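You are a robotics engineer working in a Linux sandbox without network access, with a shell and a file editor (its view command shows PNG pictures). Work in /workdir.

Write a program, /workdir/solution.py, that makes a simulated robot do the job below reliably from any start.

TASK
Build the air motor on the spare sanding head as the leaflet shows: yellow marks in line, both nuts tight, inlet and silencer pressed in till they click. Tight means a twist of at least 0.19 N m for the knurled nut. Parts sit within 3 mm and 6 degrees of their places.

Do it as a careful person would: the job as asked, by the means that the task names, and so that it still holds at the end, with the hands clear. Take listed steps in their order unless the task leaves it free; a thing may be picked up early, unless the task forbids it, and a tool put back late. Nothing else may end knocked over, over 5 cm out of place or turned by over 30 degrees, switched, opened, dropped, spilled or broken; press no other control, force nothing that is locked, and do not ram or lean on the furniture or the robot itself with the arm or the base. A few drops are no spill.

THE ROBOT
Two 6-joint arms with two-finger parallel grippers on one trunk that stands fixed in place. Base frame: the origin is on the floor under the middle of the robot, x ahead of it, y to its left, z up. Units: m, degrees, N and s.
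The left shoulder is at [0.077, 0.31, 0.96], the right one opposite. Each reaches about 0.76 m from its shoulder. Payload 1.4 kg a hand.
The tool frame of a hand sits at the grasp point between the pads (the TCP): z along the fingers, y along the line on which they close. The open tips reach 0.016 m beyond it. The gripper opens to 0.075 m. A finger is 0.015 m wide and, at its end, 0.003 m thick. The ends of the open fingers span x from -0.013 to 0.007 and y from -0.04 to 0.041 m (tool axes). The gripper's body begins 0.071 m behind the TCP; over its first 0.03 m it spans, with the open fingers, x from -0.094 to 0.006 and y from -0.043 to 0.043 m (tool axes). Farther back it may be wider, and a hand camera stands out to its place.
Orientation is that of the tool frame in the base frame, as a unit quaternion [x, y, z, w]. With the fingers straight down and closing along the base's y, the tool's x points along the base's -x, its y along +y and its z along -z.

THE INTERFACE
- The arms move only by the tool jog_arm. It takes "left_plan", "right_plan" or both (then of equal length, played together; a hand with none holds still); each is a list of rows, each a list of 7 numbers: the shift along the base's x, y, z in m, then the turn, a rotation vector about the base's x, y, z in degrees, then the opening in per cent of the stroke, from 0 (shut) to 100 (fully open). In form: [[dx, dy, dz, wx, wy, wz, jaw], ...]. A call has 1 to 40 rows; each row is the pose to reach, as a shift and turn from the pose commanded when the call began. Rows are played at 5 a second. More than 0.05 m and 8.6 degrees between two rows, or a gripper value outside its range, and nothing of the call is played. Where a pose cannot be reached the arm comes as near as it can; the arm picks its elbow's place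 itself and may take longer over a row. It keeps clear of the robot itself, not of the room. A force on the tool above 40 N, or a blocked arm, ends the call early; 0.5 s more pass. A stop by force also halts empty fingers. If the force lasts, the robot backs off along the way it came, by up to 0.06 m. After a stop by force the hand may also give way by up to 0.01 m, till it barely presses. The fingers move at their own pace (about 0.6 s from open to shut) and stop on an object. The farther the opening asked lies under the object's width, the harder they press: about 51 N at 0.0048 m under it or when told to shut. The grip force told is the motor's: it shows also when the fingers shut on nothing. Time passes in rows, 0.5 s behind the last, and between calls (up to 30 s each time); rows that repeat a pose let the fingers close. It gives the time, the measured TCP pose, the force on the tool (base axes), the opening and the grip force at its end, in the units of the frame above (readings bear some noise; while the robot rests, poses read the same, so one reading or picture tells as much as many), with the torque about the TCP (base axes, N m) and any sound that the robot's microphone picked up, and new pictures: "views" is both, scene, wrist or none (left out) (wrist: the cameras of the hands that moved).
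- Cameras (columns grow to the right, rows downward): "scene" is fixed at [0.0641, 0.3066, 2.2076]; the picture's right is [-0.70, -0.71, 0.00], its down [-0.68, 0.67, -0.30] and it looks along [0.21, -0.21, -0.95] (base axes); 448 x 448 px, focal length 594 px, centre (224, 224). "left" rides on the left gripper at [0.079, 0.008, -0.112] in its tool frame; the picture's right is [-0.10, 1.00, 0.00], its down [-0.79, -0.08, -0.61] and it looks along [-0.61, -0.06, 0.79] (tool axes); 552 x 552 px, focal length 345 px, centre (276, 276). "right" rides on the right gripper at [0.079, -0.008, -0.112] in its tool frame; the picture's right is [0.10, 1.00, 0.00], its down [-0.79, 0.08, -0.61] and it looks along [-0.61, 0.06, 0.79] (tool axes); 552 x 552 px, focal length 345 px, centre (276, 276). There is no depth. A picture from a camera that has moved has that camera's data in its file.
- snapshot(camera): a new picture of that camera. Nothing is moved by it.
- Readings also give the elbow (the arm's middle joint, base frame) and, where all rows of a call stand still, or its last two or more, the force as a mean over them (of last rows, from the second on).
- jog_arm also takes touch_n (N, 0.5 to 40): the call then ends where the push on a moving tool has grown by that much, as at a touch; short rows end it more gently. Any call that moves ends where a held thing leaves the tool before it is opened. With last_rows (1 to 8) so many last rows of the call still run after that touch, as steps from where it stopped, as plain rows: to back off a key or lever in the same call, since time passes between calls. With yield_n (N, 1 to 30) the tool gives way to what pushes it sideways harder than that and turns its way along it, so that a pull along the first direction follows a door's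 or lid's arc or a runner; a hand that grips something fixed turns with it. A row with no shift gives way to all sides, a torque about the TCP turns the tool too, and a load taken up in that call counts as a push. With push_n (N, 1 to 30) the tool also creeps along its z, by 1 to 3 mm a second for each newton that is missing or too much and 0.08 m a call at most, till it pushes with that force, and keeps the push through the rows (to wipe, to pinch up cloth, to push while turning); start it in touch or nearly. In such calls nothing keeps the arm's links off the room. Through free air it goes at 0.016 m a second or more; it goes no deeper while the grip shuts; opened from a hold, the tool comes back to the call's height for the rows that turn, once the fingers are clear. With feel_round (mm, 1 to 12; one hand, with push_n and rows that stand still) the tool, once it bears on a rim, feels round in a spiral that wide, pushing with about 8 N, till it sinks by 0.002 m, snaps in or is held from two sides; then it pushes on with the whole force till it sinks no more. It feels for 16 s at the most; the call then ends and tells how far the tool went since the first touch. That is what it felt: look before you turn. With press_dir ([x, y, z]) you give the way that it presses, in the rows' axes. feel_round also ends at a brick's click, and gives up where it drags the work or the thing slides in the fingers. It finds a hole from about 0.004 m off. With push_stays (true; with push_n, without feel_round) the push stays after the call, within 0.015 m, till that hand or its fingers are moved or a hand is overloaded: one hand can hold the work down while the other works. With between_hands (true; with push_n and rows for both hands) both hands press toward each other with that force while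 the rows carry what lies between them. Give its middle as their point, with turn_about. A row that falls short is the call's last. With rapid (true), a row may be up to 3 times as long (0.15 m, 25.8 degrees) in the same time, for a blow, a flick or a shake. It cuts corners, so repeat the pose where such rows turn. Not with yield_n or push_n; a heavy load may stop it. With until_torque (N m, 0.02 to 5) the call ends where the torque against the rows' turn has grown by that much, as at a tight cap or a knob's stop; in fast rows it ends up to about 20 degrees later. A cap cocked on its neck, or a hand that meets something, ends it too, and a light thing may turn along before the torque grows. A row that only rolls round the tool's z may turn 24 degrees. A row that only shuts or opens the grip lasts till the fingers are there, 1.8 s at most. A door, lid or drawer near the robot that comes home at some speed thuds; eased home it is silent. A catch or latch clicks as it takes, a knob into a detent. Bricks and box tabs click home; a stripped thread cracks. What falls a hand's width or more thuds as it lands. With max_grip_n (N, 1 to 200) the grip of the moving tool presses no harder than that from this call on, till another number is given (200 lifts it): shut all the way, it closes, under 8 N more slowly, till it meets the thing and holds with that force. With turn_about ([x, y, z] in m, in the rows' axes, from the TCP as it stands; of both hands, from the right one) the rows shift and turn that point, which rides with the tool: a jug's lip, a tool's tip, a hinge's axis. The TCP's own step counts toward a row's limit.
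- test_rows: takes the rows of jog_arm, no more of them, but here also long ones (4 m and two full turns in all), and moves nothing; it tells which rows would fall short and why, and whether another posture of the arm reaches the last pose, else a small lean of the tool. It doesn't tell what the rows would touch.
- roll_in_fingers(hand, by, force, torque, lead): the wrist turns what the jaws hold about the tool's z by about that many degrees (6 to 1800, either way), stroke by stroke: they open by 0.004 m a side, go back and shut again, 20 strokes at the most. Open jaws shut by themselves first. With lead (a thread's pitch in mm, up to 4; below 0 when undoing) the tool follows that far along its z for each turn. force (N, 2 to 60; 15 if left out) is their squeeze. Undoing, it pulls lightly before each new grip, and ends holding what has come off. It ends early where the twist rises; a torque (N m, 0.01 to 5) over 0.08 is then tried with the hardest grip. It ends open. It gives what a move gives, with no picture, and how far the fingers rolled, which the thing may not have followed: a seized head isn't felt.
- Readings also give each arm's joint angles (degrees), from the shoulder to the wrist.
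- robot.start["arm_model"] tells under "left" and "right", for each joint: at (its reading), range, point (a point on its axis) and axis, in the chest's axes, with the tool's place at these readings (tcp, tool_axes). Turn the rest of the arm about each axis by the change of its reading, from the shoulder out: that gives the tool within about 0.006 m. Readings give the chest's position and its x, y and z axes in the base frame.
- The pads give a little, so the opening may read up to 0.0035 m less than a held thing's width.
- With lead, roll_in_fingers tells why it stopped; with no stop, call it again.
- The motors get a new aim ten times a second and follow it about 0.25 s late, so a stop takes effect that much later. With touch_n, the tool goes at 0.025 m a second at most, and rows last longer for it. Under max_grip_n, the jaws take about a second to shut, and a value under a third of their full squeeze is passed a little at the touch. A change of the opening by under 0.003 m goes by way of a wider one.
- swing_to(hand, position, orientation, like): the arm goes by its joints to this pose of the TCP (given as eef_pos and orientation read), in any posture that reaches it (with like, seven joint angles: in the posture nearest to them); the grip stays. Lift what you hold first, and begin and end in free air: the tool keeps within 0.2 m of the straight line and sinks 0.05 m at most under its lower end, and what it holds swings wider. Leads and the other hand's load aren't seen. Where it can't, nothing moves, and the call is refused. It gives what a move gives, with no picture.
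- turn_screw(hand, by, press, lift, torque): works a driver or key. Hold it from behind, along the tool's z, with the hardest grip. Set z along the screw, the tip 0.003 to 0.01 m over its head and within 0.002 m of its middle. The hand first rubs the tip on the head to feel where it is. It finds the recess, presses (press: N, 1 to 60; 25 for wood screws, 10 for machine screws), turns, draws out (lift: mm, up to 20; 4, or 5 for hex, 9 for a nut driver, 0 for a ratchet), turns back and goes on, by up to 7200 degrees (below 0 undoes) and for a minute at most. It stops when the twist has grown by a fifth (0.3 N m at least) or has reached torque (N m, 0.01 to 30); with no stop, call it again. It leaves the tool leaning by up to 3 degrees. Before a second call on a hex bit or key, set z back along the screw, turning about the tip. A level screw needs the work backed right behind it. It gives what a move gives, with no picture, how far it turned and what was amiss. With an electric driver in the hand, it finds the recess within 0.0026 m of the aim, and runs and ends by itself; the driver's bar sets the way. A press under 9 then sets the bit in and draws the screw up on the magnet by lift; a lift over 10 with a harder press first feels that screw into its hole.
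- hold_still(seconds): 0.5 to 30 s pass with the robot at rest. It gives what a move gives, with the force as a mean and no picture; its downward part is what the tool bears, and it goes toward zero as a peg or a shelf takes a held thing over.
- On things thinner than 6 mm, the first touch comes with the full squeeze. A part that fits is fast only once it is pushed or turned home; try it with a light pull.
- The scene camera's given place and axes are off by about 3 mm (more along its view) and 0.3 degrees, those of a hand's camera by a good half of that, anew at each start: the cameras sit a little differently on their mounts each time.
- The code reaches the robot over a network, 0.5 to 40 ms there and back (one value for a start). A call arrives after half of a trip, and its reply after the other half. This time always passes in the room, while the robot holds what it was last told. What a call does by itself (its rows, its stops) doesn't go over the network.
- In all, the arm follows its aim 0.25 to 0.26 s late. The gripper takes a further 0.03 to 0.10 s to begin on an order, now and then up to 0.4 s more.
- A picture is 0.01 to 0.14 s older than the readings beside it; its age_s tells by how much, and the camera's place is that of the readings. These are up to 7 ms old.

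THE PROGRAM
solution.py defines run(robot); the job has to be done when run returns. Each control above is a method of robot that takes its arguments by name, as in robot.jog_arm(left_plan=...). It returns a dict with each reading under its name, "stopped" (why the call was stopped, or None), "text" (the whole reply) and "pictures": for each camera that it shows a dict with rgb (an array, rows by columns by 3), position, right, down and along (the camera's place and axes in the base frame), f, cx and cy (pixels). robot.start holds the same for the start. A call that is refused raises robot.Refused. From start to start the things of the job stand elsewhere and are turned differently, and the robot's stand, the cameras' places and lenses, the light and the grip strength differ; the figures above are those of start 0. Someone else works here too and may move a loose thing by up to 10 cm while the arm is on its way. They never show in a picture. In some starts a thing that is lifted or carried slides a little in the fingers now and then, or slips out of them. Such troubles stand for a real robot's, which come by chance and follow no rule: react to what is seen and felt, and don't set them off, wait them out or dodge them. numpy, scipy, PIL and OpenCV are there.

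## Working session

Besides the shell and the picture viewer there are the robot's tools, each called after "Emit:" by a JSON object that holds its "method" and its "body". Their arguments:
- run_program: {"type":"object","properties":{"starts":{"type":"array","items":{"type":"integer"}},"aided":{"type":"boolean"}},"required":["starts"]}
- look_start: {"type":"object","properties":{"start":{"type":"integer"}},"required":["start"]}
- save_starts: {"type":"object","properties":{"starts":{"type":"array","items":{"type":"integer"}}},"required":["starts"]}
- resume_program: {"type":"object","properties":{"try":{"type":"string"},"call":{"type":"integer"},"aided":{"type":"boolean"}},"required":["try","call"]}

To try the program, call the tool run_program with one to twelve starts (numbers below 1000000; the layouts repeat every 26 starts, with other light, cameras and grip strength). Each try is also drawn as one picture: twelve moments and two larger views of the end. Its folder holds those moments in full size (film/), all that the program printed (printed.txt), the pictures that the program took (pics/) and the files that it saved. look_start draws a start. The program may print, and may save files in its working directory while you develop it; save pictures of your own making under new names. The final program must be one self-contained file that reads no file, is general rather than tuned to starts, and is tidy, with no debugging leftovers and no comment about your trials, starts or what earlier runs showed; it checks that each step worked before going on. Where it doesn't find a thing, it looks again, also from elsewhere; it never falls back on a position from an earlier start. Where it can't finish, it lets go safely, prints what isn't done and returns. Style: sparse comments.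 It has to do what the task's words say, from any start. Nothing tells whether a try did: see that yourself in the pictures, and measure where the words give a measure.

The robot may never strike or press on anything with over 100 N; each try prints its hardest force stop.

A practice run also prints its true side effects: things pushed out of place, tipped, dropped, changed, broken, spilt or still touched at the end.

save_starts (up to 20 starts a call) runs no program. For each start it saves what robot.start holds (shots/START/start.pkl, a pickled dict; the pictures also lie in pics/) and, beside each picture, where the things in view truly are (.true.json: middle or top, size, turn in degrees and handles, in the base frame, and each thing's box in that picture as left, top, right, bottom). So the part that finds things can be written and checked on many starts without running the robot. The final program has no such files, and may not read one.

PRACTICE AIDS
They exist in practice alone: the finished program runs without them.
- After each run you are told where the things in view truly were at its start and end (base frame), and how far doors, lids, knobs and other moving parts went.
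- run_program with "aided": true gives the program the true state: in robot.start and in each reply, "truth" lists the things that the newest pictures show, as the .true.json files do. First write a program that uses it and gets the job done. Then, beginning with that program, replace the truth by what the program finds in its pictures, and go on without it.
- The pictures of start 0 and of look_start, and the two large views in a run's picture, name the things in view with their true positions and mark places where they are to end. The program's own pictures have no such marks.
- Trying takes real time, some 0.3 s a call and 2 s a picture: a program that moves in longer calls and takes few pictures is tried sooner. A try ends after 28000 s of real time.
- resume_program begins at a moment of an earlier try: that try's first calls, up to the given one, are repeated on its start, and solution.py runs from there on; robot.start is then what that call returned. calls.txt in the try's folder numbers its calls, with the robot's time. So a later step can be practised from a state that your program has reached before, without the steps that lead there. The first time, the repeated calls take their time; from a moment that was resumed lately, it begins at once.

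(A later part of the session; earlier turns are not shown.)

```bash
cd /workdir && cat src/f_head.py src/g_room.py src/h_survey.py src/i_locate.py src/j_grasps.py
```

```text
# ---------------------------------------------------------------- the head as a landmark

def dark_spots(view, radii=(2.5, 3.5, 5)):
    """Pixels that are dark inside a bright ring, the clearest first."""
    grey = view.tones.mean(2)
    best = np.zeros_like(grey)
    for r in radii:
        soft = cv2.GaussianBlur(grey, (0, 0), r / 6)
        around = [cv2.warpAffine(soft, np.array([[1, 0, r * np.cos(a)], [0, 1, r * np.sin(a)]]), soft.shape[::-1],
                                 borderMode=cv2.BORDER_REPLICATE) for a in np.arange(8) * np.pi / 4]
        best = np.maximum(best, np.partition(around, 1, axis=0)[1] - soft)
    rows, columns = np.nonzero((best == cv2.dilate(best, np.ones((9, 9)))) & (best > 0.8) & view.clear)
    order = np.argsort(-best[rows, columns])[:60]
    return np.column_stack([columns, rows])[order].astype(float)


def screw_marks(view, head, reach=3.0):
    """The screw sockets of the head that show near where they are expected: (point, pixel) each."""
    margin = int(reach * 4)
    ticks = np.arange(-15 - margin, 16 + margin) * 0.25 * MM
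    patch = np.stack([*np.meshgrid(ticks, ticks), np.zeros((len(ticks), len(ticks)))], -1)
    radius = norm(patch[margin:-margin, margin:-margin])
    template = np.clip(radius / (1.4 * MM) - 1, 0, 1).astype(np.float32)
    inside = (radius < 3.8 * MM).astype(np.float32)
    rim = 4 * MM * np.array([[1, 0, 0], [-1, 0, 0], [0, 1, 0], [0, -1, 0]])
    eye, marks = apply(inv(head), view.camera[:3, 3]), []
    for screw in SCREWS:
        if not view.shows(apply(head, screw + rim)).all() or HEAD.hides(eye, screw + rim, 0).any():
            continue
        flat = sample(view.tones, view.project(apply(head, screw + patch))).mean(2)
        match = np.nan_to_num(cv2.matchTemplate(flat, template, cv2.TM_CCOEFF_NORMED, mask=inside), posinf=0, neginf=0)
        v, u = np.unravel_index(match.argmax(), match.shape)
        if match[v, u] > 0.7 and 0 < min(u, v) and max(u, v) < 2 * margin:
            du, dv = ((a - c) / (2 * min(a + c - 2 * b, -1e-6)) for a, b, c in (match[v, u - 1:u + 2], match[v - 1:v + 2, u]))
            marks.append((screw, view.project(apply(head, screw + 0.25 * MM * np.array([u + du - margin, v + dv - margin, 0])))))
    return marks


def head_from_marks(view, head, marks):
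    points, pixels = (np.array(column) for column in zip(*marks))
    freedom, x, guess = spread(40, 20, 4, 4), np.zeros(6), head
    for _ in range(4):
        J = pixel_jacobian(view, apply(head, points), head[:3, 3]).reshape(-1, 6) @ freedom
        error = (pixels - view.project(apply(head, points))).ravel()
        x = x + np.linalg.solve(J.T @ J + np.eye(6), J.T @ error - x)
        head = nudged(guess, freedom @ x)
    return head


def follow_head(view, head):
    """Fits the head where it shows within a few millimetres of the given pose."""
    marks = screw_marks(view, head, 4)
    if len(marks) < 3:
        return None
    fit = Fit([view], HEAD, head_from_marks(view, head, marks), spread(5, 5, 2, 2), (4, 3), marks=marks)
    marks = screw_marks(view, fit.pose, 1.5)
    fit = Fit([view], HEAD, fit.pose, spread(5, 5, 2, 2), (2, 1.5), marks=marks)
    return fit if len(marks) >= 3 and fit.support > 0.7 else None


def recognise_head(view):
    """Finds the pattern of the seven screws without knowing where the head stands."""
    spots = dark_spots(view)
    if len(spots) < 5:
        return None
    guesses = []
    for i, j in itertools.combinations(range(len(SCREWS)), 2):
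        a, b = (view.on_level(spots, TABLE_Z + SCREWS[k, 2])[:, :2] @ [1, 1j] for k in (i, j))
        first, second = SCREWS[[i, j], :2] @ [1, 1j]
        ratio = (b[None] - a[:, None]) / (second - first)
        for m, n in zip(*np.nonzero((np.abs(np.abs(ratio) - 1) < 0.12) & (np.abs(np.angle(ratio)) < 30 * DEG))):
            places = a[m] + ratio[m, n] * (SCREWS[:, :2] @ [1, 1j] - first)
            misses = norm(view.project(np.column_stack([places.real, places.imag, TABLE_Z + SCREWS[:, 2]]))[:, None] - spots)
            middle = places[:4].mean()
            guess = shift(middle.real, middle.imag, TABLE_Z) @ rot_z(np.angle(ratio[m, n]))
            guesses.append((np.exp(-(misses.min(1) / 7) ** 2).sum(), guess, misses))
    for _, guess, misses in sorted(guesses, key=lambda g: -g[0])[:8]:
        head = head_from_marks(view, guess, [(s, spots[m.argmin()]) for s, m in zip(SCREWS, misses) if m.min() < 9])
        fit = follow_head(view, head)
        if fit:
            return fit
    return None
# ---------------------------------------------------------------- keeping clear of things

# Balls round the hand's motor and camera, and coarser ones round its fingers: x, y, z and radius in the tool frame.
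HAND_BALLS = np.array([[-44, 0, -115, 32], [-44, 0, -142, 32], [-44, 0, -170, 36], [15, 0, -135, 16], [45, 4, -135, 16],
                       [87, 8, -123, 31]]) * MM
FINGER_BALLS = np.array([[-3, 2, 4, 15], [-18, 8, -28, 28], [-20, 10, -70, 36], [-68, 10, -68, 36]]) * MM
PLATFORM_X, PLATFORM_Z = 0.14, 0.92


class Thing:
    def __init__(self, kind, T, shape=None):
        self.kind, self.pose, self.shape = kind, T, shape or SHAPES[kind]
        self.built = False

    @property
    def middle(self):
        return apply(self.pose, self.shape.height / 2 * UP)

    @property
    def cloud(self):
        return apply(self.pose, self.shape.cloud)


def arm_balls(arm, q):
    """The tool's pose, and the centres and radii of balls that cover the arm from the palm back."""
    points, axes, T = chain(arm.hand, q)
    _, shoulder, elbow, wrist, knuckle, _ = points
    centres = np.vstack([apply(T, HAND_BALLS[:, :3] * [1, SIDE[arm.hand], 1]), knuckle + 0.03 * axes[4], knuckle + 0.062 * axes[4],
                         wrist + 0.05 * axes[4], wrist + np.outer([0, 0.2, 0.4, 0.6, 0.8, 1], elbow - wrist), (elbow + shoulder) / 2])
    return arm.base @ T, apply(arm.base, centres), np.r_[HAND_BALLS[:, 3], 0.036, 0.04, 0.03, np.full(7, 0.045)]


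def finger_balls(T, opening):
    centres = FINGER_BALLS[:, :3] + [0, opening / 2, 0]
    return apply(T, np.vstack([centres, centres * [1, -1, 1]])), np.tile(FINGER_BALLS[:, 3], 2)


class Space:
    """What one arm must keep clear of. Clearances are ratios: 1 is just enough for comfort, 0 is a touch."""

    def __init__(self, arm, things, walls, other=None, other_postures=()):
        self.arm, self.walls = arm, walls
        self.cloud = np.vstack([thing.cloud for thing in things])
        self.tree = cKDTree(self.cloud, balanced_tree=False)
        self.focus, self.nearby = np.zeros(3), None
        self.other_centres, self.other_radii = np.zeros((1, 3)), np.zeros(1)
        for q in other_postures:
            T, centres, radii = arm_balls(other, q)
            fingers, finger_radii = finger_balls(T, max(other.opening, other.width))
            self.other_centres = np.vstack([self.other_centres, centres, fingers])
            self.other_radii = np.r_[self.other_radii, radii, finger_radii]

    def near(self, point):
        if norm(point - self.focus) > 0.03:
            self.focus, self.nearby = point, self.cloud[self.tree.query_ball_point(point, 0.19)]
        return self.nearby

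    def clearance(self, q, opening, footing=False):
        """With footing, what lies lower than the fingertips may be as close to them as it likes."""
        T, centres, radii = arm_balls(self.arm, q)
        hand = hand_shape(opening)
        corners = apply(T, hand.corners)
        room = min((centres[:, 2] - radii).min(), corners[hand.corners[:, 2] < 0, 2].min() + 4 * MM) - TABLE_Z
        if room < 0:
            return room / (9 * MM)
        room = min(room, (self.tree.query(centres, distance_upper_bound=0.09)[0] - radii).min())
        fingers, finger_radii = finger_balls(T, opening)
        own = np.vstack([centres[:8], fingers])
        room = min(room, (np.hypot(np.maximum(own[:, 0] - PLATFORM_X, 0), np.maximum(own[:, 2] - PLATFORM_Z, 0)) - 0.036).min(),
                   norm(own[:, None] - [arm_base(self.arm.hand), centres[-1]]).min() - 0.1)
        centres, radii = np.vstack([centres, fingers]), np.r_[radii, finger_radii]
        room = min(room, (centres[:, :2] @ self.walls[:, :2].T + self.walls[:, 2] - radii[:, None]).min(),
                   (norm(centres[:, None] - self.other_centres) - radii[:, None] - self.other_radii).min() - 12 * MM)
        ratio = min(room / (9 * MM), 4.0)
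        if ratio < 0:
            return ratio
        points = self.near(T[:3, 3])
        local = (points - T[:3, 3]) @ T[:3, :3]
        close = (np.abs(local - [-0.044, 0, -0.042]) < [0.07, 0.045 + max(opening / 2, 0.02), 0.08]).all(1)
        if footing:
            close &= (points[:, 2] > corners[hand.corners[:, 2] > 0, 2].min() - 0.2 * MM) | (local[:, 2] < -0.02)
        local = local[close]
        if len(local):
            ratio = min(ratio, (hand.distance(local) / (1.2 * MM + 0.035 * norm(local - FINGERTIP))).min())
        return ratio

    def comfort(self, T, opening):
        """How good a tool pose is for working in, by reach and clearance; 0 or less is impossible."""
        q = self.arm.inverse(T)
        margin = self.arm.margin(q) / DEG
        if margin < 0:
            return -1.0
        clear = self.clearance(q, opening, footing=True)
        return min(clear, 0.7 + margin / 6, 2.0) * (1 - 0.15 * np.exp(-margin / 12) - 0.1 * np.exp(-max(clear, 0) / 2))

    def passage(self, q, opening):
        """The clearance on the move, which takes in the fingertips and what they hold."""
        T = self.arm.forward(q)
        points = apply(T, FINGERTIP + np.outer([-0.5, 0.5], [0, opening, 0]))
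        if self.arm.held:
            points = np.vstack([points, apply(T @ self.arm.in_hand, self.arm.held.shape.cloud[::7])])
        room = min(self.tree.query(points, distance_upper_bound=0.04)[0].min(), points[:, 2].min() - TABLE_Z)
        return min(room / (9 * MM), self.clearance(q, opening))

    def route(self, start, goal, opening, leeway):
        """Postures that lead from start to goal, lifted as far as needed."""
        def raised(q, by):
            return self.arm.within_limits(self.arm.inverse(shift(z=by) @ self.arm.forward(q))) if by else q

        def tightest(stops):
            worst = np.inf
            for a, b in zip(stops, stops[1:]):
                for q in self.arm.joint_path(a, b, 0.015):
                    tip = self.arm.forward(q)[:3, 3]
                    need = min(2.5, *(0.7 * min(c, 2.5) - 0.3 + norm(tip - end) / 0.04 for c, end in ends))
                    worst = min(worst, self.passage(q, opening) - need)
            return worst

        ends = [(self.passage(q, opening), self.arm.forward(q)[:3, 3]) for q in (start, goal)]
        heights = np.array([end[2] for _, end in ends])
        ways = [[start, goal]]
        for level, tilt in ((heights.max(), 0), (heights.max() + 0.04, 0), (max(heights.max() + 0.06, 0.97), 0), (1.0, 0.25)):
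            a, b = (raised(q, max(level - z, 0)) - [0, tilt, 0, 0, 0, 0] for q, z in zip((start, goal), heights))
            ways += [[start, a, b, goal]] + [[start, a, posture(self.arm, *REST), b, goal]] * int(level >= 0.97)
        tried = []
        for stops in sorted(ways, key=len):
            tried.append((tightest(stops), stops))
            if tried[-1][0] >= 0:
                break
        worst, stops = max(tried, key=lambda t: t[0])
        if worst < -leeway:
            raise Failure(f"no free way for the {self.arm.hand} arm")
        return stops
# ---------------------------------------------------------------- looking round

# Tool poses of the left hand high over the table: x, y, z, yaw and pitch. The right hand mirrors them.
LOOKOUTS = [(0.25, 0.33, 0.97, 0, -8), (0.34, 0.33, 1.0, 0, 8), (0.44, 0.33, 1.01, 0, 20), (0.55, 0.34, 1.01, 0, 30),
            (0.50, 0.12, 1.03, -20, 30), (0.42, 0.11, 1.02, -20, 14), (0.34, 0.10, 1.0, -15, 5), (0.25, 0.09, 0.97, -10, -6)]
REST = (0.29, 0.31, 1.0, 0, 10)


def tool_turn(yaw, pitch):
    return rot_z(yaw) @ rot_y(-pitch) @ DOWN


def posture(arm, x, y, z, yaw, pitch):
    side = SIDE[arm.hand]
    return arm.within_limits(arm.inverse(shift(x, y * side, z) @ tool_turn(yaw * side * DEG, pitch * DEG)))


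def head_lookouts(arm, head, count):
    """Postures, as unlike as possible, from which the camera sees the whole head from a safe height."""
    found = []
    for yaw, pitch, roll, distance in itertools.product(range(-120, 121, 20), range(-20, 61, 10), (-15, 0, 15), (0.25, 0.33)):
        R = tool_turn(yaw * DEG, pitch * DEG) @ rot_x(roll * DEG)
        T = shift(*(head[:3, 3] + 0.04 * UP - apply(R, arm.mount[:3, 3] + distance * np.array([-0.3, 0, 0.95])))) @ R
        q, body = arm.inverse(T), apply(T, [[0, 0, 0], [0.11, 0, -0.12], [-0.09, 0, -0.1]]) - head[:3, 3]
        if (arm.margin(q) > 2 * DEG and body[:, 2].min() > 0.19 and body[:, 0].max() < 0.1
                and (SIDE[arm.hand] * (body[:, 1] + head[1, 3])).min() > -0.12):
            found.append(q)
    chosen = [arm.q]
    while found and len(chosen) <= count:
        chosen.append(max(found, key=lambda q: min(norm((q - c) * [3, 2, 2, 1.5, 1.5, 0.7]) for c in chosen)))
    return sorted(chosen[1:], key=lambda q: q[5])


def glide(arm, q, floor=0.93):
    """Goes to a posture through the free air above everything on the table."""
    path = arm.joint_path(arm.q, q)
    for step in path[:-1]:
        step[1] -= max(floor - arm.forward(step)[2, 3], 0) / 0.3
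    arm.follow(path, learn=True)


def sight_head(arm, view, head):
    view.camera, view.mount = arm.camera_at(view.motor), arm.mount
    fit = (follow_head(view, head) if arm.sightings else None) or recognise_head(view)
    if fit:
        arm.sightings.append((view.motor, inv(view.camera) @ fit.pose, fit.covariance))
    return fit


def look_round(arm, head):
    """Pictures one half of the table and calibrates the arm on the head. Returns the views and the head's pose."""
    freedom = spread(60, 0, 0, 6) if head is None else spread(0, 0, 0, 0)
    views = []
    for opening in (2 * MM, FULL_OPENING):
        arm.opening = opening
        for lookout in LOOKOUTS:
            glide(arm, posture(arm, *lookout))
            views.append(arm.view())
            fit = sight_head(arm, views[-1], head) if lookout[3] or opening == FULL_OPENING else None
            if fit and head is None:
                head = shift(*fit.pose[:2, 3], TABLE_Z) @ rot_z(yaw_of(fit.pose))
        if head is not None:
            break
    else:
        raise Failure("the sanding head was not found")
    arm.opening, close_views = FULL_OPENING, []
    for q in head_lookouts(arm, head, 8):
        if arm.sightings:
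            head = arm.calibrate(head, freedom)
        glide(arm, arm.within_limits(q))
        close_views.append(arm.view())
        sight_head(arm, close_views[-1], head)
    glide(arm, posture(arm, *REST))
    if len(arm.sightings) < 3:
        raise Failure(f"the {arm.hand} camera did not make out the head")
    head = arm.calibrate(head, freedom)
    arm.find_fingers(close_views)
    return views + close_views, arm.calibrate(head, freedom)
# ---------------------------------------------------------------- placing known things in pictures

def best_fit(fits):
    return max(fits, key=lambda fit: fit.support * fit.count / (fit.count + 6) - 0.004 * fit.surprise ** 2)


def fit_resting(views, part, radius):
    """A part that rests near its last known pose."""
    step = max(0.5 * MM, radius / 16)
    turns = (0, -5, 5) if radius > 8 * MM and (GRIPS[part.kind].symmetry or part.kind == "rotor") else (0,)
    starts = [search(views, part.shape, part.pose @ rot_z(a * DEG), radius, step)[0] for a in turns]
    freedom = spread(radius / MM / 2, 1.5, 0.3, 4 if GRIPS[part.kind].symmetry or part.kind == "rotor" else 0)
    return best_fit(Fit(views, part.shape, part.pose, freedom, (3, 2, 1.5), start) for start in starts + [part.pose])


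def fit_held(views, shape, tool, in_hand, loose):
    """A part between the fingers; if loose, it may have slid and swung in them."""
    guess = tool @ in_hand
    scale = np.array([2.5, 0.8, 2.5, 1.5, 4, 1.5] if loose else [0.8, 0.5, 0.8, 1, 2, 1]) * np.repeat([MM, DEG], 3)
    R, lever = tool[:3, :3], guess[:3, 3] - apply(tool, FINGERTIP * 0.8)
    freedom = np.block([[R, np.cross(R.T, lever).T], [np.zeros((3, 3)), R]]) * scale
    fit = Fit(views, shape, guess, freedom, (5, 4, 3, 2, 1.5) if loose else (3, 2, 1.5))
    if loose and fit.support < 0.7:
        moves = [np.array([x, 0, z, 0, a, 0]) for x, z, a in itertools.product((-1.2, 0, 1.2), repeat=3)]
        fit = best_fit([fit] + [Fit(views, shape, guess, freedom, (5, 3, 2, 1.5), nudged(guess, freedom @ m)) for m in moves])
    return fit


def fit_seated(views, part, seat, highest):
    """A part somewhere on the upright line over its seat."""
    if not GRIPS[part.kind].symmetry:
        seat = seat @ rot_z(yaw_of(inv(seat) @ part.pose))
    heights = np.arange(0, highest + 2 * MM, 1.5 * MM)
    scores = [edge_scores(views, part.shape, shift(z=z) @ seat, np.zeros((1, 4)))[0] for z in heights]
    heights = {0.0, *heights[np.argsort(scores)[-3:]]}
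    return best_fit(Fit(views, part.shape, shift(z=z) @ seat, spread(0.7, 1.5, 1.5, 3)) for z in heights)


def place_camera(view, head, built):
    """Corrects a view's camera by the head in it."""
    arm = view.arm
    J = jacobian(arm.hand, arm.q, apply(arm.into_base, head[:3, 3]))
    freedom = np.hstack([J * 0.12 * DEG, spread(0.8, 0.8, 0.05, 0.05)])
    marks = screw_marks(view, head, 4)
    start = search([view], HEAD, head, 4 * MM, 0.5 * MM)[0] if len(marks) < 2 else head
    fit = Fit([view], HEAD, head, freedom, (5, 3, 2, 1.5), start, marks)
    log('   camera', arm.hand[0], (gap(fit.pose @ shift(z=.12), head @ shift(z=.12)) / U).round(1), round(fit.support, 2), fit.count, len(marks), level=2)  #D
    if fit.support > 0.4:
        view.camera = head @ inv(fit.pose) @ view.camera
# ---------------------------------------------------------------- choosing grasps

# width and height of the fingertips (mm), squeeze (N), weight (N), angle after which the part looks the same (degrees)
Grip = collections.namedtuple("Grip", "width height squeeze weight symmetry")
GRIPS = {
    "bearing": Grip(26, 3.5, 20, 0.2, 0), "shaft": Grip(10, 46, 25, 0.4, 0), "plate": Grip(58, 2.5, 45, 1.0, 180),
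    "rotor": Grip(40, 14, 30, 0.8, 0), "cylinder": Grip(58, 13, 45, 1.5, 360), "vane": Grip(11, 22, 10, 0, 180),
    "cover": Grip(58, 4, 45, 1.5, 360), "washer": Grip(17, -2.5, 10, 0, 0), "nut": Grip(24.5, 7, 20, 0.2, 0),
    "inlet": Grip(15, 15, 40, 0.2, 0), "silencer": Grip(16, 18, 40, 0.1, 0),
}
Grasp = collections.namedtuple("Grasp", "score arm tool opening")
WORKABLE, GOOD = 0.3, 0.9


def spins(kind, step=15):
    return [rot_z(a * DEG) for a in range(0, 360, GRIPS[kind].symmetry or step)]


def pinch(height, pitch, offset=0.0, azimuth=np.pi / 2):
    """The tool's pose, in a part's frame, with the lowest corner of the fingertips at that height."""
    along = 4 * MM * np.clip(pitch / (25 * DEG), -1, 1)
    lift = (6 * MM - abs(along)) * np.sin(abs(pitch))
    return shift(0, offset, height + lift) @ tool_turn(azimuth, pitch) @ shift(-along, 0, -FINGERTIP[2])


def holds(kind):
    """Ways to hold a part, each with a factor that tells how well it is liked."""
    grip = GRIPS[kind]
    offsets = (0, -10, 10, -20, 20) if grip.width > 50 else (0,)
    azimuths = (90, -90) if grip.symmetry == 360 else (90,)
    return [(pinch(grip.height * MM, pitch * DEG, offset * MM, azimuth * DEG), 1 - (offset / 32) ** 2 - abs(pitch) / 300)
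            for pitch in range(-40, 61, 5) for offset in offsets for azimuth in azimuths]


def best_pick(space, kind, T, hold):
    """The best way to take a part at T with the given hold."""
    best, width = Grasp(0.0, space.arm, None, 0), GRIPS[kind].width * MM
    for spin in spins(kind):
        tool = T @ spin @ hold
        for play, liking in ((18 * MM, 1.0), (9 * MM, 0.6)):
            opening = min(width + play, FULL_OPENING)
            score = liking * space.comfort(tool, opening)
            for rise in (0.015, 0.035):
                if score > best.score:
                    q = space.arm.within_limits(space.arm.inverse(shift(z=rise) @ tool))
                    score = min(score, liking * space.clearance(q, opening, footing=True))
            if score > best.score:
                best = Grasp(score, space.arm, tool, opening)
            if score > 1.2 or score <= -1:
                break
    return best


class Place:
    """Where a part is to go: its pose there, how far above that it first meets something, and how far it may slide alone."""

    def __init__(self, kind, T, entry=0.0, drops=(0,), rest_on=()):
        self.kind, self.pose, self.entry, self.drops = kind, T, entry * MM, np.array(drops) * MM
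        self.sights = rest_on

    def best(self, space, hold, step=15):
        """The score, the part's pose and the drop of the best way to bring it here with the given hold."""
        best = 0.0, None, 0.0
        opening = GRIPS[self.kind].width * MM + RELEASE
        for spin in spins(self.kind, step):
            tool = self.pose @ spin @ hold
            above = space.comfort(shift(z=self.entry + 10 * MM) @ tool, opening)
            for drop in self.drops:
                liking = 1 - (drop - self.drops[0]) / 0.07
                if liking * above <= best[0]:
                    break
                score = liking * min(above, space.comfort(shift(z=drop) @ tool, opening))
                if score > best[0]:
                    best = score, self.pose @ spin, drop
        return best


RELEASE = 3.2 * MM


def place_scores(spaces, place):
    """The holds that can bring a part to the place, the best first: (score, space, hold)."""
    scored = [(liking * place.best(space, hold)[0], space, hold) for space in spaces for hold, liking in holds(place.kind)]
    return sorted((s for s in scored if s[0] > WORKABLE), key=lambda s: -s[0])


def both(a, b):
    return 0.0 if min(a, b) <= 0 else (2 / (a ** -3 + b ** -3)) ** (1 / 3)


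def direct_grasp(kind, T, scored, floor=0.0):
    """The best grasp of a part at T among the scored holds."""
    best = Grasp(floor, None, None, 0)
    for score, space, hold in scored:
        if both(score, 2) <= best.score:
            break
        grasp = best_pick(space, kind, T, hold)
        if both(score, grasp.score) > best.score:
            best = grasp._replace(score=both(score, grasp.score))
    return best
```

```bash
cd /workdir && cat src/k_hands.py src/m_job.py; for f in build mk harness main show; do echo "## $f"; cat dev/$f.py; done
```

```text
# ---------------------------------------------------------------- handling parts

class Lost(Failure):
    """A part is not where it should be."""


class Bench:
    """The two arms and all that stands on the table."""

    def __init__(self, robot):
        self.arms = [Arm(robot, hand) for hand in SIDE]
        self.things, self.walls, self.head = [], np.zeros((0, 3)), None

    def other(self, arm):
        return self.arms[arm is self.arms[0]]

    def space(self, arm, without=(), postures=()):
        away = [a.held for a in self.arms] + list(without)
        return Space(arm, [t for t in self.things if t not in away], self.walls, self.other(arm), postures)

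    def travel(self, arm, q, opening=None, without=()):
        """Goes to a posture; the other arm makes room if it has to."""
        other = self.other(arm)
        arm.opening = arm.opening if opening is None else opening
        width = max(arm.opening, arm.width)
        for last_try in (False, True):
            space = self.space(arm, without, [other.q])
            try:
                if not last_try and space.clearance(q, width) < min(1, self.space(arm, without).clearance(q, width)):
                    raise Failure("the other arm is in the way")
                stops = space.route(arm.q, q, width, 1.5 if last_try else 0.3)
                break
            except Failure:
                if last_try:
                    raise
                self.park(other)
        self.run_through(arm, stops)

    def run_through(self, arm, stops):
        path = [q for a, b in zip(stops, stops[1:]) for q in arm.joint_path(a, b, 0.03 if arm.held else 0.04)]
        path.insert(-1, 0.7 * path[-1] + 0.3 * ([stops[0]] + path)[-2])
        if not arm.follow(path, learn=True) or np.abs(arm.q - stops[-1]).max() > 6 * DEG:
            raise Failure(f"the {arm.hand} arm stopped on its way: {arm.reply['stopped']}")

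    def park(self, arm):
        rest = posture(arm, *REST)
        if np.abs(arm.q - rest).max() > 5 * DEG:
            self.run_through(arm, self.space(arm, postures=[self.other(arm).q]).route(arm.q, rest, arm.width, 1.5))

    def look(self, arm, subject):
        """A picture that knows what may hide the subject."""
        view, other = arm.view(), self.other(arm)
        eye = view.camera[:3, 3]
        line = eye + np.linspace(0.1, 1, 10)[:, None] * (subject.middle - eye)
        view.screens = [(t.shape, t.pose) for t in self.things if t is not subject and t.kind != "leaflet"
                        and norm(line - t.middle).min() < t.shape.reach + t.shape.height / 2 + subject.shape.reach + 0.02]
        view.screens.append((hand_shape(other.width), other.tool))
        return view

    def relocate(self, arm, part, radius):
        """Corrects the pose of a part at rest from a new picture."""
        view = self.look(arm, part)
        fit = fit_resting([view], part, radius)
        log('  relocate', part.kind, (gap(fit.pose, part.pose) / U).round(1), round(fit.support, 2), fit.count, keep=([view], part, fit.pose))  #D
        if fit.support < 0.45 or fit.count < 10:
            raise Lost(f"the {part.kind} is not where it was")
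        part.pose = fit.pose

    def pick(self, part, grasp):
        arm, grip, hold = grasp.arm, GRIPS[part.kind], inv(part.pose) @ grasp.tool
        rise = max(0.035, part.cloud[:, 2].max() + 0.02 - apply(grasp.tool, FINGERTIP)[2])
        self.travel(arm, arm.within_limits(arm.inverse(shift(z=rise) @ grasp.tool)), grasp.opening)
        self.relocate(arm, part, 14 * MM)
        arm.go(shift(z=2 * MM) @ part.pose @ hold, ease=True, learn=True)
        tolerance = np.array([0.5 if part.shape.height < 0.012 else 1.0, 1.2, 0.8]) * MM
        for _ in range(3):
            self.relocate(arm, part, 4 * MM)
            tip = apply(arm.tool, FINGERTIP)
            miss = apply(part.pose @ hold, FINGERTIP) - tip
            log('  pick miss', (miss / MM).round(1), (gap(part.pose @ hold, arm.tool)[3:] / DEG).round(1))  #D
            if norm(miss) < 7 * MM:
                levers = arm.fine_levers(tip)
                arm.tap(np.linalg.solve(levers, miss), tolerance / norm(levers.T))
                break
            arm.go(part.pose @ hold, ease=True)
        arm.grip(0, grip.squeeze)
        log('  width', round(arm.width / MM, 1), arm.reply[arm.hand + '_finger_force'])  #D
        if abs(arm.width / MM + 1.2 - grip.width) > 3.2:
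            arm.grip(grasp.opening)
            arm.go(shift(z=rise) @ arm.tool)
            raise Lost(f"the fingers missed the {part.kind}")
        arm.in_hand = inv(arm.tool) @ part.pose
        arm.in_hand[1, 3] = inv(hold)[1, 3]
        arm.held, arm.force, arm.force_point = part, grip.weight * UP, apply(inv(arm.tool), part.middle)
        goal = shift(z=0.04) @ arm.tool
        arm.go(goal, 0.01)
        log('  lifted', ((arm.q - arm.inverse(goal)) / DEG).round(2), (jacobian(arm.hand, arm.q, apply(arm.tool, arm.force_point))[2] / JOINT_STIFFNESS / DEG).round(2))  #D

    def watch(self, arm, point, postures, part):
        """Brings the other hand's camera to where it sees the point from the side while the arm works there."""
        eye = self.other(arm)
        space, tool = self.space(eye, [part], postures), arm.forward(postures[0])
        across = unit((point - apply(tool, arm.mount[:3, 3]))[:2])
        probes = point + np.vstack([np.eye(3), -np.eye(3)]) * [0.008, 0.008, 0.004]
        screens = [(hand_shape(GRIPS[part.kind].width * MM), tool), (HEAD, self.head)]

        def merit(camera):
            ray = unit(point - camera[:3, 3])
            hidden = np.any([shape.hides(apply(inv(T), camera[:3, 3]), apply(inv(T), probes + 4 * MM * UP), 0) for shape, T in screens], axis=0)
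            return (1 - (unit(ray[:2]) @ across) ** 2 - hidden.mean() - 0.8 * abs(ray[2] + 0.55)
                    - 3 * norm(point - camera[:3, 3]) - 2 * norm(ray - camera[:3, 2]) ** 2)

        found, towards = [], np.arctan2(*(point - arm_base(eye.hand))[1::-1])
        for yaw, pitch, distance, aim in itertools.product(range(-60, 61, 15), (0, 12, 24, 34), (0.21, 0.24, 0.28, 0.33), (0, 0.2)):
            R = tool_turn(towards + yaw * DEG, pitch * DEG)
            T = shift(*(point - apply(R @ eye.mount, distance * np.array([0, -aim, 1])))) @ R
            q = eye.inverse(T)
            if eye.margin(q) > 0:
                found.append((merit(T @ eye.mount), q))
        found.append((merit(eye.tool @ eye.mount) + (0.12 if eye.opening == FULL_OPENING else -9), eye.q))
        for _, q in sorted(found, key=lambda f: -f[0]):
            if space.clearance(q, FULL_OPENING) > 2:
                if np.abs(q - eye.q).max() > 0:
                    self.travel(eye, q, FULL_OPENING)
                return

    def views_of_head(self, subject, arms=None):
        """Pictures from both hands, their cameras placed by what they see of the head."""
        views = []
        for arm in arms or self.arms:
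            view = self.look(arm, subject)
            screens = view.screens
            view.screens = [s for s in screens if s[0] is not HEAD] + [(subject.shape, subject.pose)]
            place_camera(view, self.head, [(t.shape, t.pose) for t in self.things if t.built and t is not subject])
            view.screens = screens
            views.append(view)
        return views

    def locate_held(self, arm, loose):
        """Measures where the held part is."""
        part = arm.held
        part.pose = arm.tool @ arm.in_hand
        views = self.views_of_head(part)
        own = views[self.arms.index(arm)]
        fit = fit_held(views, part.shape, own.tool, arm.in_hand, loose)
        log('  held', (gap(inv(own.tool) @ fit.pose, arm.in_hand) / U).round(1), round(fit.support, 2), fit.count, keep=(views, part, fit.pose))  #D
        if fit.support < 0.35:
            raise Lost(f"the {part.kind} is not seen in the fingers")
        part.pose, arm.in_hand = fit.pose, inv(own.tool) @ fit.pose
        return inv(arm.tool) @ fit.pose

    def engage(self, arm, goal, depth):
        """Lines the held part up over the goal, where it first meets its counterpart, and sinks it in."""
        part, sunk = arm.held, False
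        for attempt in range(14):
            carried = self.locate_held(arm, attempt == 0)
            if not GRIPS[part.kind].symmetry:
                goal = goal @ rot_z(yaw_of(inv(goal) @ part.pose))
            miss = gap(goal, part.pose)
            levers = arm.fine_levers(part.pose[:3, 3])
            turns = np.linalg.solve(levers, miss[:3])
            aside = norm(levers[:, 1:] @ turns[1:])
            log(' engage', (miss / U).round(1), 'aside', round(aside / MM, 2))  #D
            if sunk and miss[2] > 0.4 * depth and norm(miss[:2]) < 2.5 * MM:
                return carried
            if sunk or norm(miss[3:]) > 1.2 * DEG or aside > 4 * MM or not -9 * MM < miss[2] < -0.8 * MM:
                above = shift(z=4.5 * MM) @ goal @ inv(carried)
                higher = shift(z=14 * MM) @ above
                arm.follow(arm.line_path(arm.tool, higher, 0.008) + arm.line_path(higher, above, 0.005), ease=True)
                sunk = False
                continue
            arm.tap(turns, np.array([1, 0.2 * MM, 0.2 * MM]) / norm(levers.T))
            if aside < 0.8 * MM:
                height = (arm.tool @ carried)[2, 3] - goal[2, 3]
                self.sink(arm, height + depth + 1.5 * MM, levers)
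                sunk = True
        raise Failure(f"the {part.kind} did not go in")

    def sink(self, arm, by, levers):
        """Lowers the tool by the shoulder alone, so that it keeps to a known arc."""
        taut = arm.reading[1] + arm.bias(arm.q)[1] + DEAD_BAND[1]
        commands = np.tile(arm.command, (2 + int(by / (2.5 * MM)), 1))
        commands[:, 1] = taut - np.linspace(0, by, len(commands)) / levers[2, 0]
        arm.way[:] = 0, 1, 0, 0, 0, 0
        arm.play(list(commands))

    def shake(self, arm, size=1.0):
        """Rocks the joints just beyond their friction, so that a part that binds can find its way."""
        centre = arm.command - arm.way * (DEAD_BAND + JOINT_LAG) * [1, 0, 1, 1, 1, 1]
        reach = DEAD_BAND * [1.2, 0, 0.9, 1.5, 1.5, 1.5] * size
        arm.play([centre + reach * np.cos(k * np.pi / 3 + np.array([0, 0, 1.6, 1.6, 0, 3])) for k in range(12)] + [centre])

    def slide(self, arm, carried, goal):
        """Leads the engaged part straight down to the goal. Returns how far it stays short of it."""
        part = arm.held
        if not GRIPS[part.kind].symmetry:
            goal = goal @ rot_z(yaw_of(inv(goal) @ part.pose))
        stalls = 0
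        while True:
            height = (arm.tool @ carried)[2, 3] - goal[2, 3]
            if height < 2 * MM or stalls > 1:
                return height
            aim = max(height - 0.022, 0)
            start, end = (shift(z=z) @ goal @ inv(carried) for z in (height, aim))
            arm.follow(arm.line_path(start, end, 0.005))
            if (arm.tool @ carried)[2, 3] - goal[2, 3] > aim + 3 * MM:
                self.shake(arm)
            log('  slide', (gap(arm.tool @ carried, goal) / U).round(1), round(aim / MM))  #D
            stalls += (arm.tool @ carried)[2, 3] - goal[2, 3] > height - 2 * MM

    def let_go(self, arm, carried, rise):
        """Eases the arm, opens the fingers and draws them straight up."""
        part = arm.held
        arm.force = np.zeros(3)
        arm.way[:] = 0
        arm.play([arm.reading + arm.bias(arm.q)])
        part.pose = arm.tool @ carried
        space, width = self.space(arm), GRIPS[part.kind].width * MM
        plays = [play for play in (10 * MM, 6 * MM) if space.clearance(arm.q, width + play, footing=True) > 0.9]
        arm.grip(width + max(plays + [RELEASE]))
        arm.held = None
        arm.go(shift(z=rise) @ arm.tool, 0.015)

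    def inspect(self, part, seat, highest):
        """Measures how a part that was let go lies over its seat: shift and turn."""
        views = self.views_of_head(part)
        fit = fit_seated(views, part, seat, highest)
        log('  inspect', (gap(fit.pose, seat) / U).round(1), round(fit.support, 2), fit.count, keep=(views, part, fit.pose))  #D
        part.pose = fit.pose
        return fit
# ---------------------------------------------------------------- the leaflet's steps

class Job(Bench):
    def survey(self):
        for arm in sorted(self.arms, key=lambda a: -abs(a.tool[1, 3])):
            arm.swing(posture(arm, *REST))
        views = []
        for arm in self.arms:
            seen, self.head = look_round(arm, self.head)
            views += seen
        self.things = [Thing("head", self.head, HEAD)] + true_things(self.arms[0].robot.truth.values())
        self.walls = np.array([[0, -1, self.head[1, 3] + 0.58]])

    def at(self, x, y, z):
        return self.head @ shift(x * MM, y * MM, z * MM)

    def fetch(self, place):
        options = []
        for part in self.things:
            if part.kind == place.kind and not part.built:
                scored = place_scores([self.space(arm, [part]) for arm in self.arms], place)
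                options.append((direct_grasp(part.kind, part.pose, scored), part))
        grasp, part = max(options, key=lambda o: o[0].score)
        log('FETCH', part.kind, part.pose[:3, 3].round(3), grasp.arm.hand, round(grasp.score, 2), 'pitch', round(np.arcsin(-grasp.tool[2, 0]) / DEG), level=0)  #D
        self.pick(part, grasp)
        return grasp.arm

    def bring(self, arm, place):
        part, hold = arm.held, inv(arm.in_hand)
        score, seat, drop = place.best(self.space(arm), hold, 5)
        entry = shift(z=place.entry) @ seat
        postures = [arm.within_limits(arm.inverse(shift(z=z) @ seat @ hold)) for z in (place.entry + 3 * MM, drop, place.entry + 0.04)]
        self.watch(arm, entry[:3, 3], postures, part)
        clear = max(place.entry + 0.02, self.at(0, 0, STUD_TOP + 14)[2, 3] - seat[2, 3])
        self.travel(arm, arm.within_limits(arm.inverse(shift(z=clear) @ seat @ hold)))
        arm.go(shift(z=7 * MM) @ entry @ hold, 0.01, ease=True)
        return seat, entry, drop

    def fit_part(self, place):
        arm = self.fetch(place)
        part = arm.held
        seat, entry, drop = self.bring(arm, place)
        carried = self.engage(arm, entry, min(6 * MM, place.entry - drop))
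        short = self.slide(arm, carried, shift(z=drop) @ seat)
        tip = apply(arm.tool, FINGERTIP)[2]
        self.let_go(arm, carried, max(self.at(0, 0, STUD_TOP)[2, 3], part.cloud[:, 2].max() - place.entry + drop) + 0.015 - tip)
        self.inspect(part, seat, place.entry)
        part.built = True

    def steps(self):
        return [lambda: self.fit_part(Place("bearing", self.at(0, 0, 62), 8, (5,))),
                lambda: self.fit_part(Place("shaft", self.at(0, 0, 58), 12, (1,))),
                lambda: self.fit_part(Place("plate", self.at(0, 0, 70), 81, (1, 10, 20))),
                lambda: self.fit_part(Place("rotor", self.at(0, 0, 80), 48, (1, 8))),
                lambda: self.fit_part(Place("cylinder", self.at(0, 0, 80), 71, (1, 8))),
                lambda: self.fit_part(Place("plate", self.at(0, 0, 110), 41, (1,))),
                lambda: self.fit_part(Place("bearing", self.at(0, 0, 120), 8, (1,))),
                lambda: self.fit_part(Place("cover", self.at(0, 0, 120), 31, (1,))),
                lambda: self.fit_part(Place("washer", self.at(0, 36, 136), 15, (4,))),
                lambda: self.fit_part(Place("washer", self.at(0, -36, 136), 15, (4,)))]
## build
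import sys,glob
parts=[open(f).read().rstrip('\n')+'\n' for f in sorted(glob.glob('/workdir/src/*.py'))]+[open(f).read() for f in sys.argv[1:]]
open('/workdir/solution.py','w').write('\n\n'.join(parts))
## mk
"mk.py [last step] [run-folder step] [extra.py]: builds a development solution.py"
import sys,glob,subprocess
a=[x for x in sys.argv[1:] if not x.endswith('.py')]; last=int(a[0]) if a else 99; res=None
if len(a)>1: res=glob.glob(f'/workdir/runs/{a[1]}/ck{a[2]}_*.pkl')[0]; print(res)
open('/tmp/cfg.py','w').write(f'LAST={last}; RESUME={res!r}\n')
subprocess.run(['python3','/workdir/dev/build.py','/workdir/dev/harness.py','/tmp/cfg.py','/workdir/dev/main.py']+[x for x in sys.argv[1:] if x.endswith('.py')])
## harness
import pickle,time,sys
np.set_printoptions(suppress=True,linewidth=200)
class Counted:
    def __init__(s,r,n=0): s.r=r; s.n=n; s.start=r.start; s.Refused=r.Refused; s.truth={}; s.log=[]
    def __getstate__(s): return dict(n=s.n)
    def __setstate__(s,d): s.__dict__.update(d)
    def __getattr__(s,k):
        f=getattr(s.r,k)
        def g(**a):
            s.n+=1; r=f(**a)
            for t in r.get('truth') or []: s.truth[(t['name'],*t['centre'])]=t
            s.last=r; return r
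        return g
NAMES={'ball bearing':'bearing','motor shaft':'shaft','end plate':'plate','rotor':'rotor','motor cylinder':'cylinder','vane':'vane','motor cover':'cover','washer':'washer','knurled nut':'nut','air inlet':'inlet','silencer':'silencer','vane block':'block','parts board':'board'}
def true_things(ts):
    out=[]
    for t in ts:
        T=shift(*t['centre'][:2],t['foot_top_z'][0])@rot_z((t['yaw']+(0 if t['name']=='vane' else 90))*DEG)
        if t['name']=='leaflet': out.append(Thing('leaflet',T@shift(-.0965)@rot_y(-61*DEG),Shape([Prism(151,210,.1,-1,0,151)],10)))
        elif t['name'] in NAMES: out.append(Thing(NAMES[t['name']],T))
    return out
U=np.r_[[MM]*3,[DEG]*3]; ROBOT=None; PRINT=-1; KEEP=[0]
def log(*a,level=1,keep=None):
    if ROBOT is None: return
    t=' '.join(' '.join(str(x).split()) if isinstance(x,np.ndarray) else str(x) for x in a).replace('[ ','[').replace(' ]',']')
    if keep:
        views,part,T=keep
        pickle.dump((views,part.kind,part.pose,T,[a.in_hand for a in JOB.arms if a.held],JOB.head),open(f'k{ROBOT.n}.pkl','wb'))
    with open('log.txt','a') as f: f.write(f'{level} {ROBOT.n} {t}\n')
    if level<=PRINT: print(ROBOT.n,t)
def _view_state(s): return {k:v for k,v in s.__dict__.items() if k not in('tones','clear')}
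View.__getstate__=_view_state
def _named_shape(k): return HEAD if k=='head' else SHAPES[k]
def _shape_reduce(s,p):
    for k,v in [('head',HEAD),*SHAPES.items()]:
        if v is s: return _named_shape,(k,)
    return object.__reduce_ex__(s,p)
Shape.__reduce_ex__=_shape_reduce
import types
_m=types.ModuleType('sol'); sys.modules['sol']=_m
for _k,_v in list(globals().items()):
    if (isinstance(_v,type) or _k=='_named_shape') and _v.__module__==_view_state.__module__: _v.__module__='sol'; setattr(_m,_k,_v)
## main
import traceback
def run(robot):
    global ROBOT,JOB
    if RESUME:
        JOB,first=pickle.load(open(RESUME,'rb')); ROBOT=Counted(robot,JOB.arms[0].robot.n)
        for a in JOB.arms: a.robot=ROBOT
    else:
        ROBOT=Counted(robot); JOB=Job(ROBOT); JOB.survey(); first=0
    t0=time.time()
    try:
        if 'experiment' in globals(): return experiment(JOB)
        for i,step in list(enumerate(JOB.steps()+[lambda:0]))[first:LAST+1]:
            pickle.dump((JOB,i),open(f'ck{i}_{ROBOT.n}.pkl','wb'))
            if i<LAST: step()
    except Exception as e:
        print('step',locals().get('i'),ROBOT.n,''.join(traceback.format_exc().splitlines(True)[-5:])); log(traceback.format_exc())
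    print('real',round(time.time()-t0),'cpu',round(time.process_time()))
## show
"show.py run n... [pad=] [size=]: overlays of kept views"
from lib import *
o=dict(pad=1.6,size=300,cols=4,raw=0); o.update({k:float(v) for k,v in (x.split('=') for x in sys.argv if '=' in x)}); ims=[]; lab=[]; run=sys.argv[1]
for n in [x for x in sys.argv[2:] if '=' not in x]:
    if 'start' in n: run=n; continue
    views,kind,T0,T,_,H=kept(run,n)
    for v in views:
        c=v.project(apply(T,SHAPES[kind].cloud)); b=(*(c.max(0)+c.min(0))/2,min(np.ptp(c,axis=0).max()/2*o['pad'],300))
        ims.append(overlay(v,[(SHAPES[kind],T if not o['raw'] else shift(z=9)),(HEAD,H if not o['raw'] else shift(z=9))],int(o['size']),box=b)); lab.append(n+v.arm.hand[0])
mont(ims,'/workdir/view/a.png',min(int(o['cols']),len(ims)),labels=lab)
```

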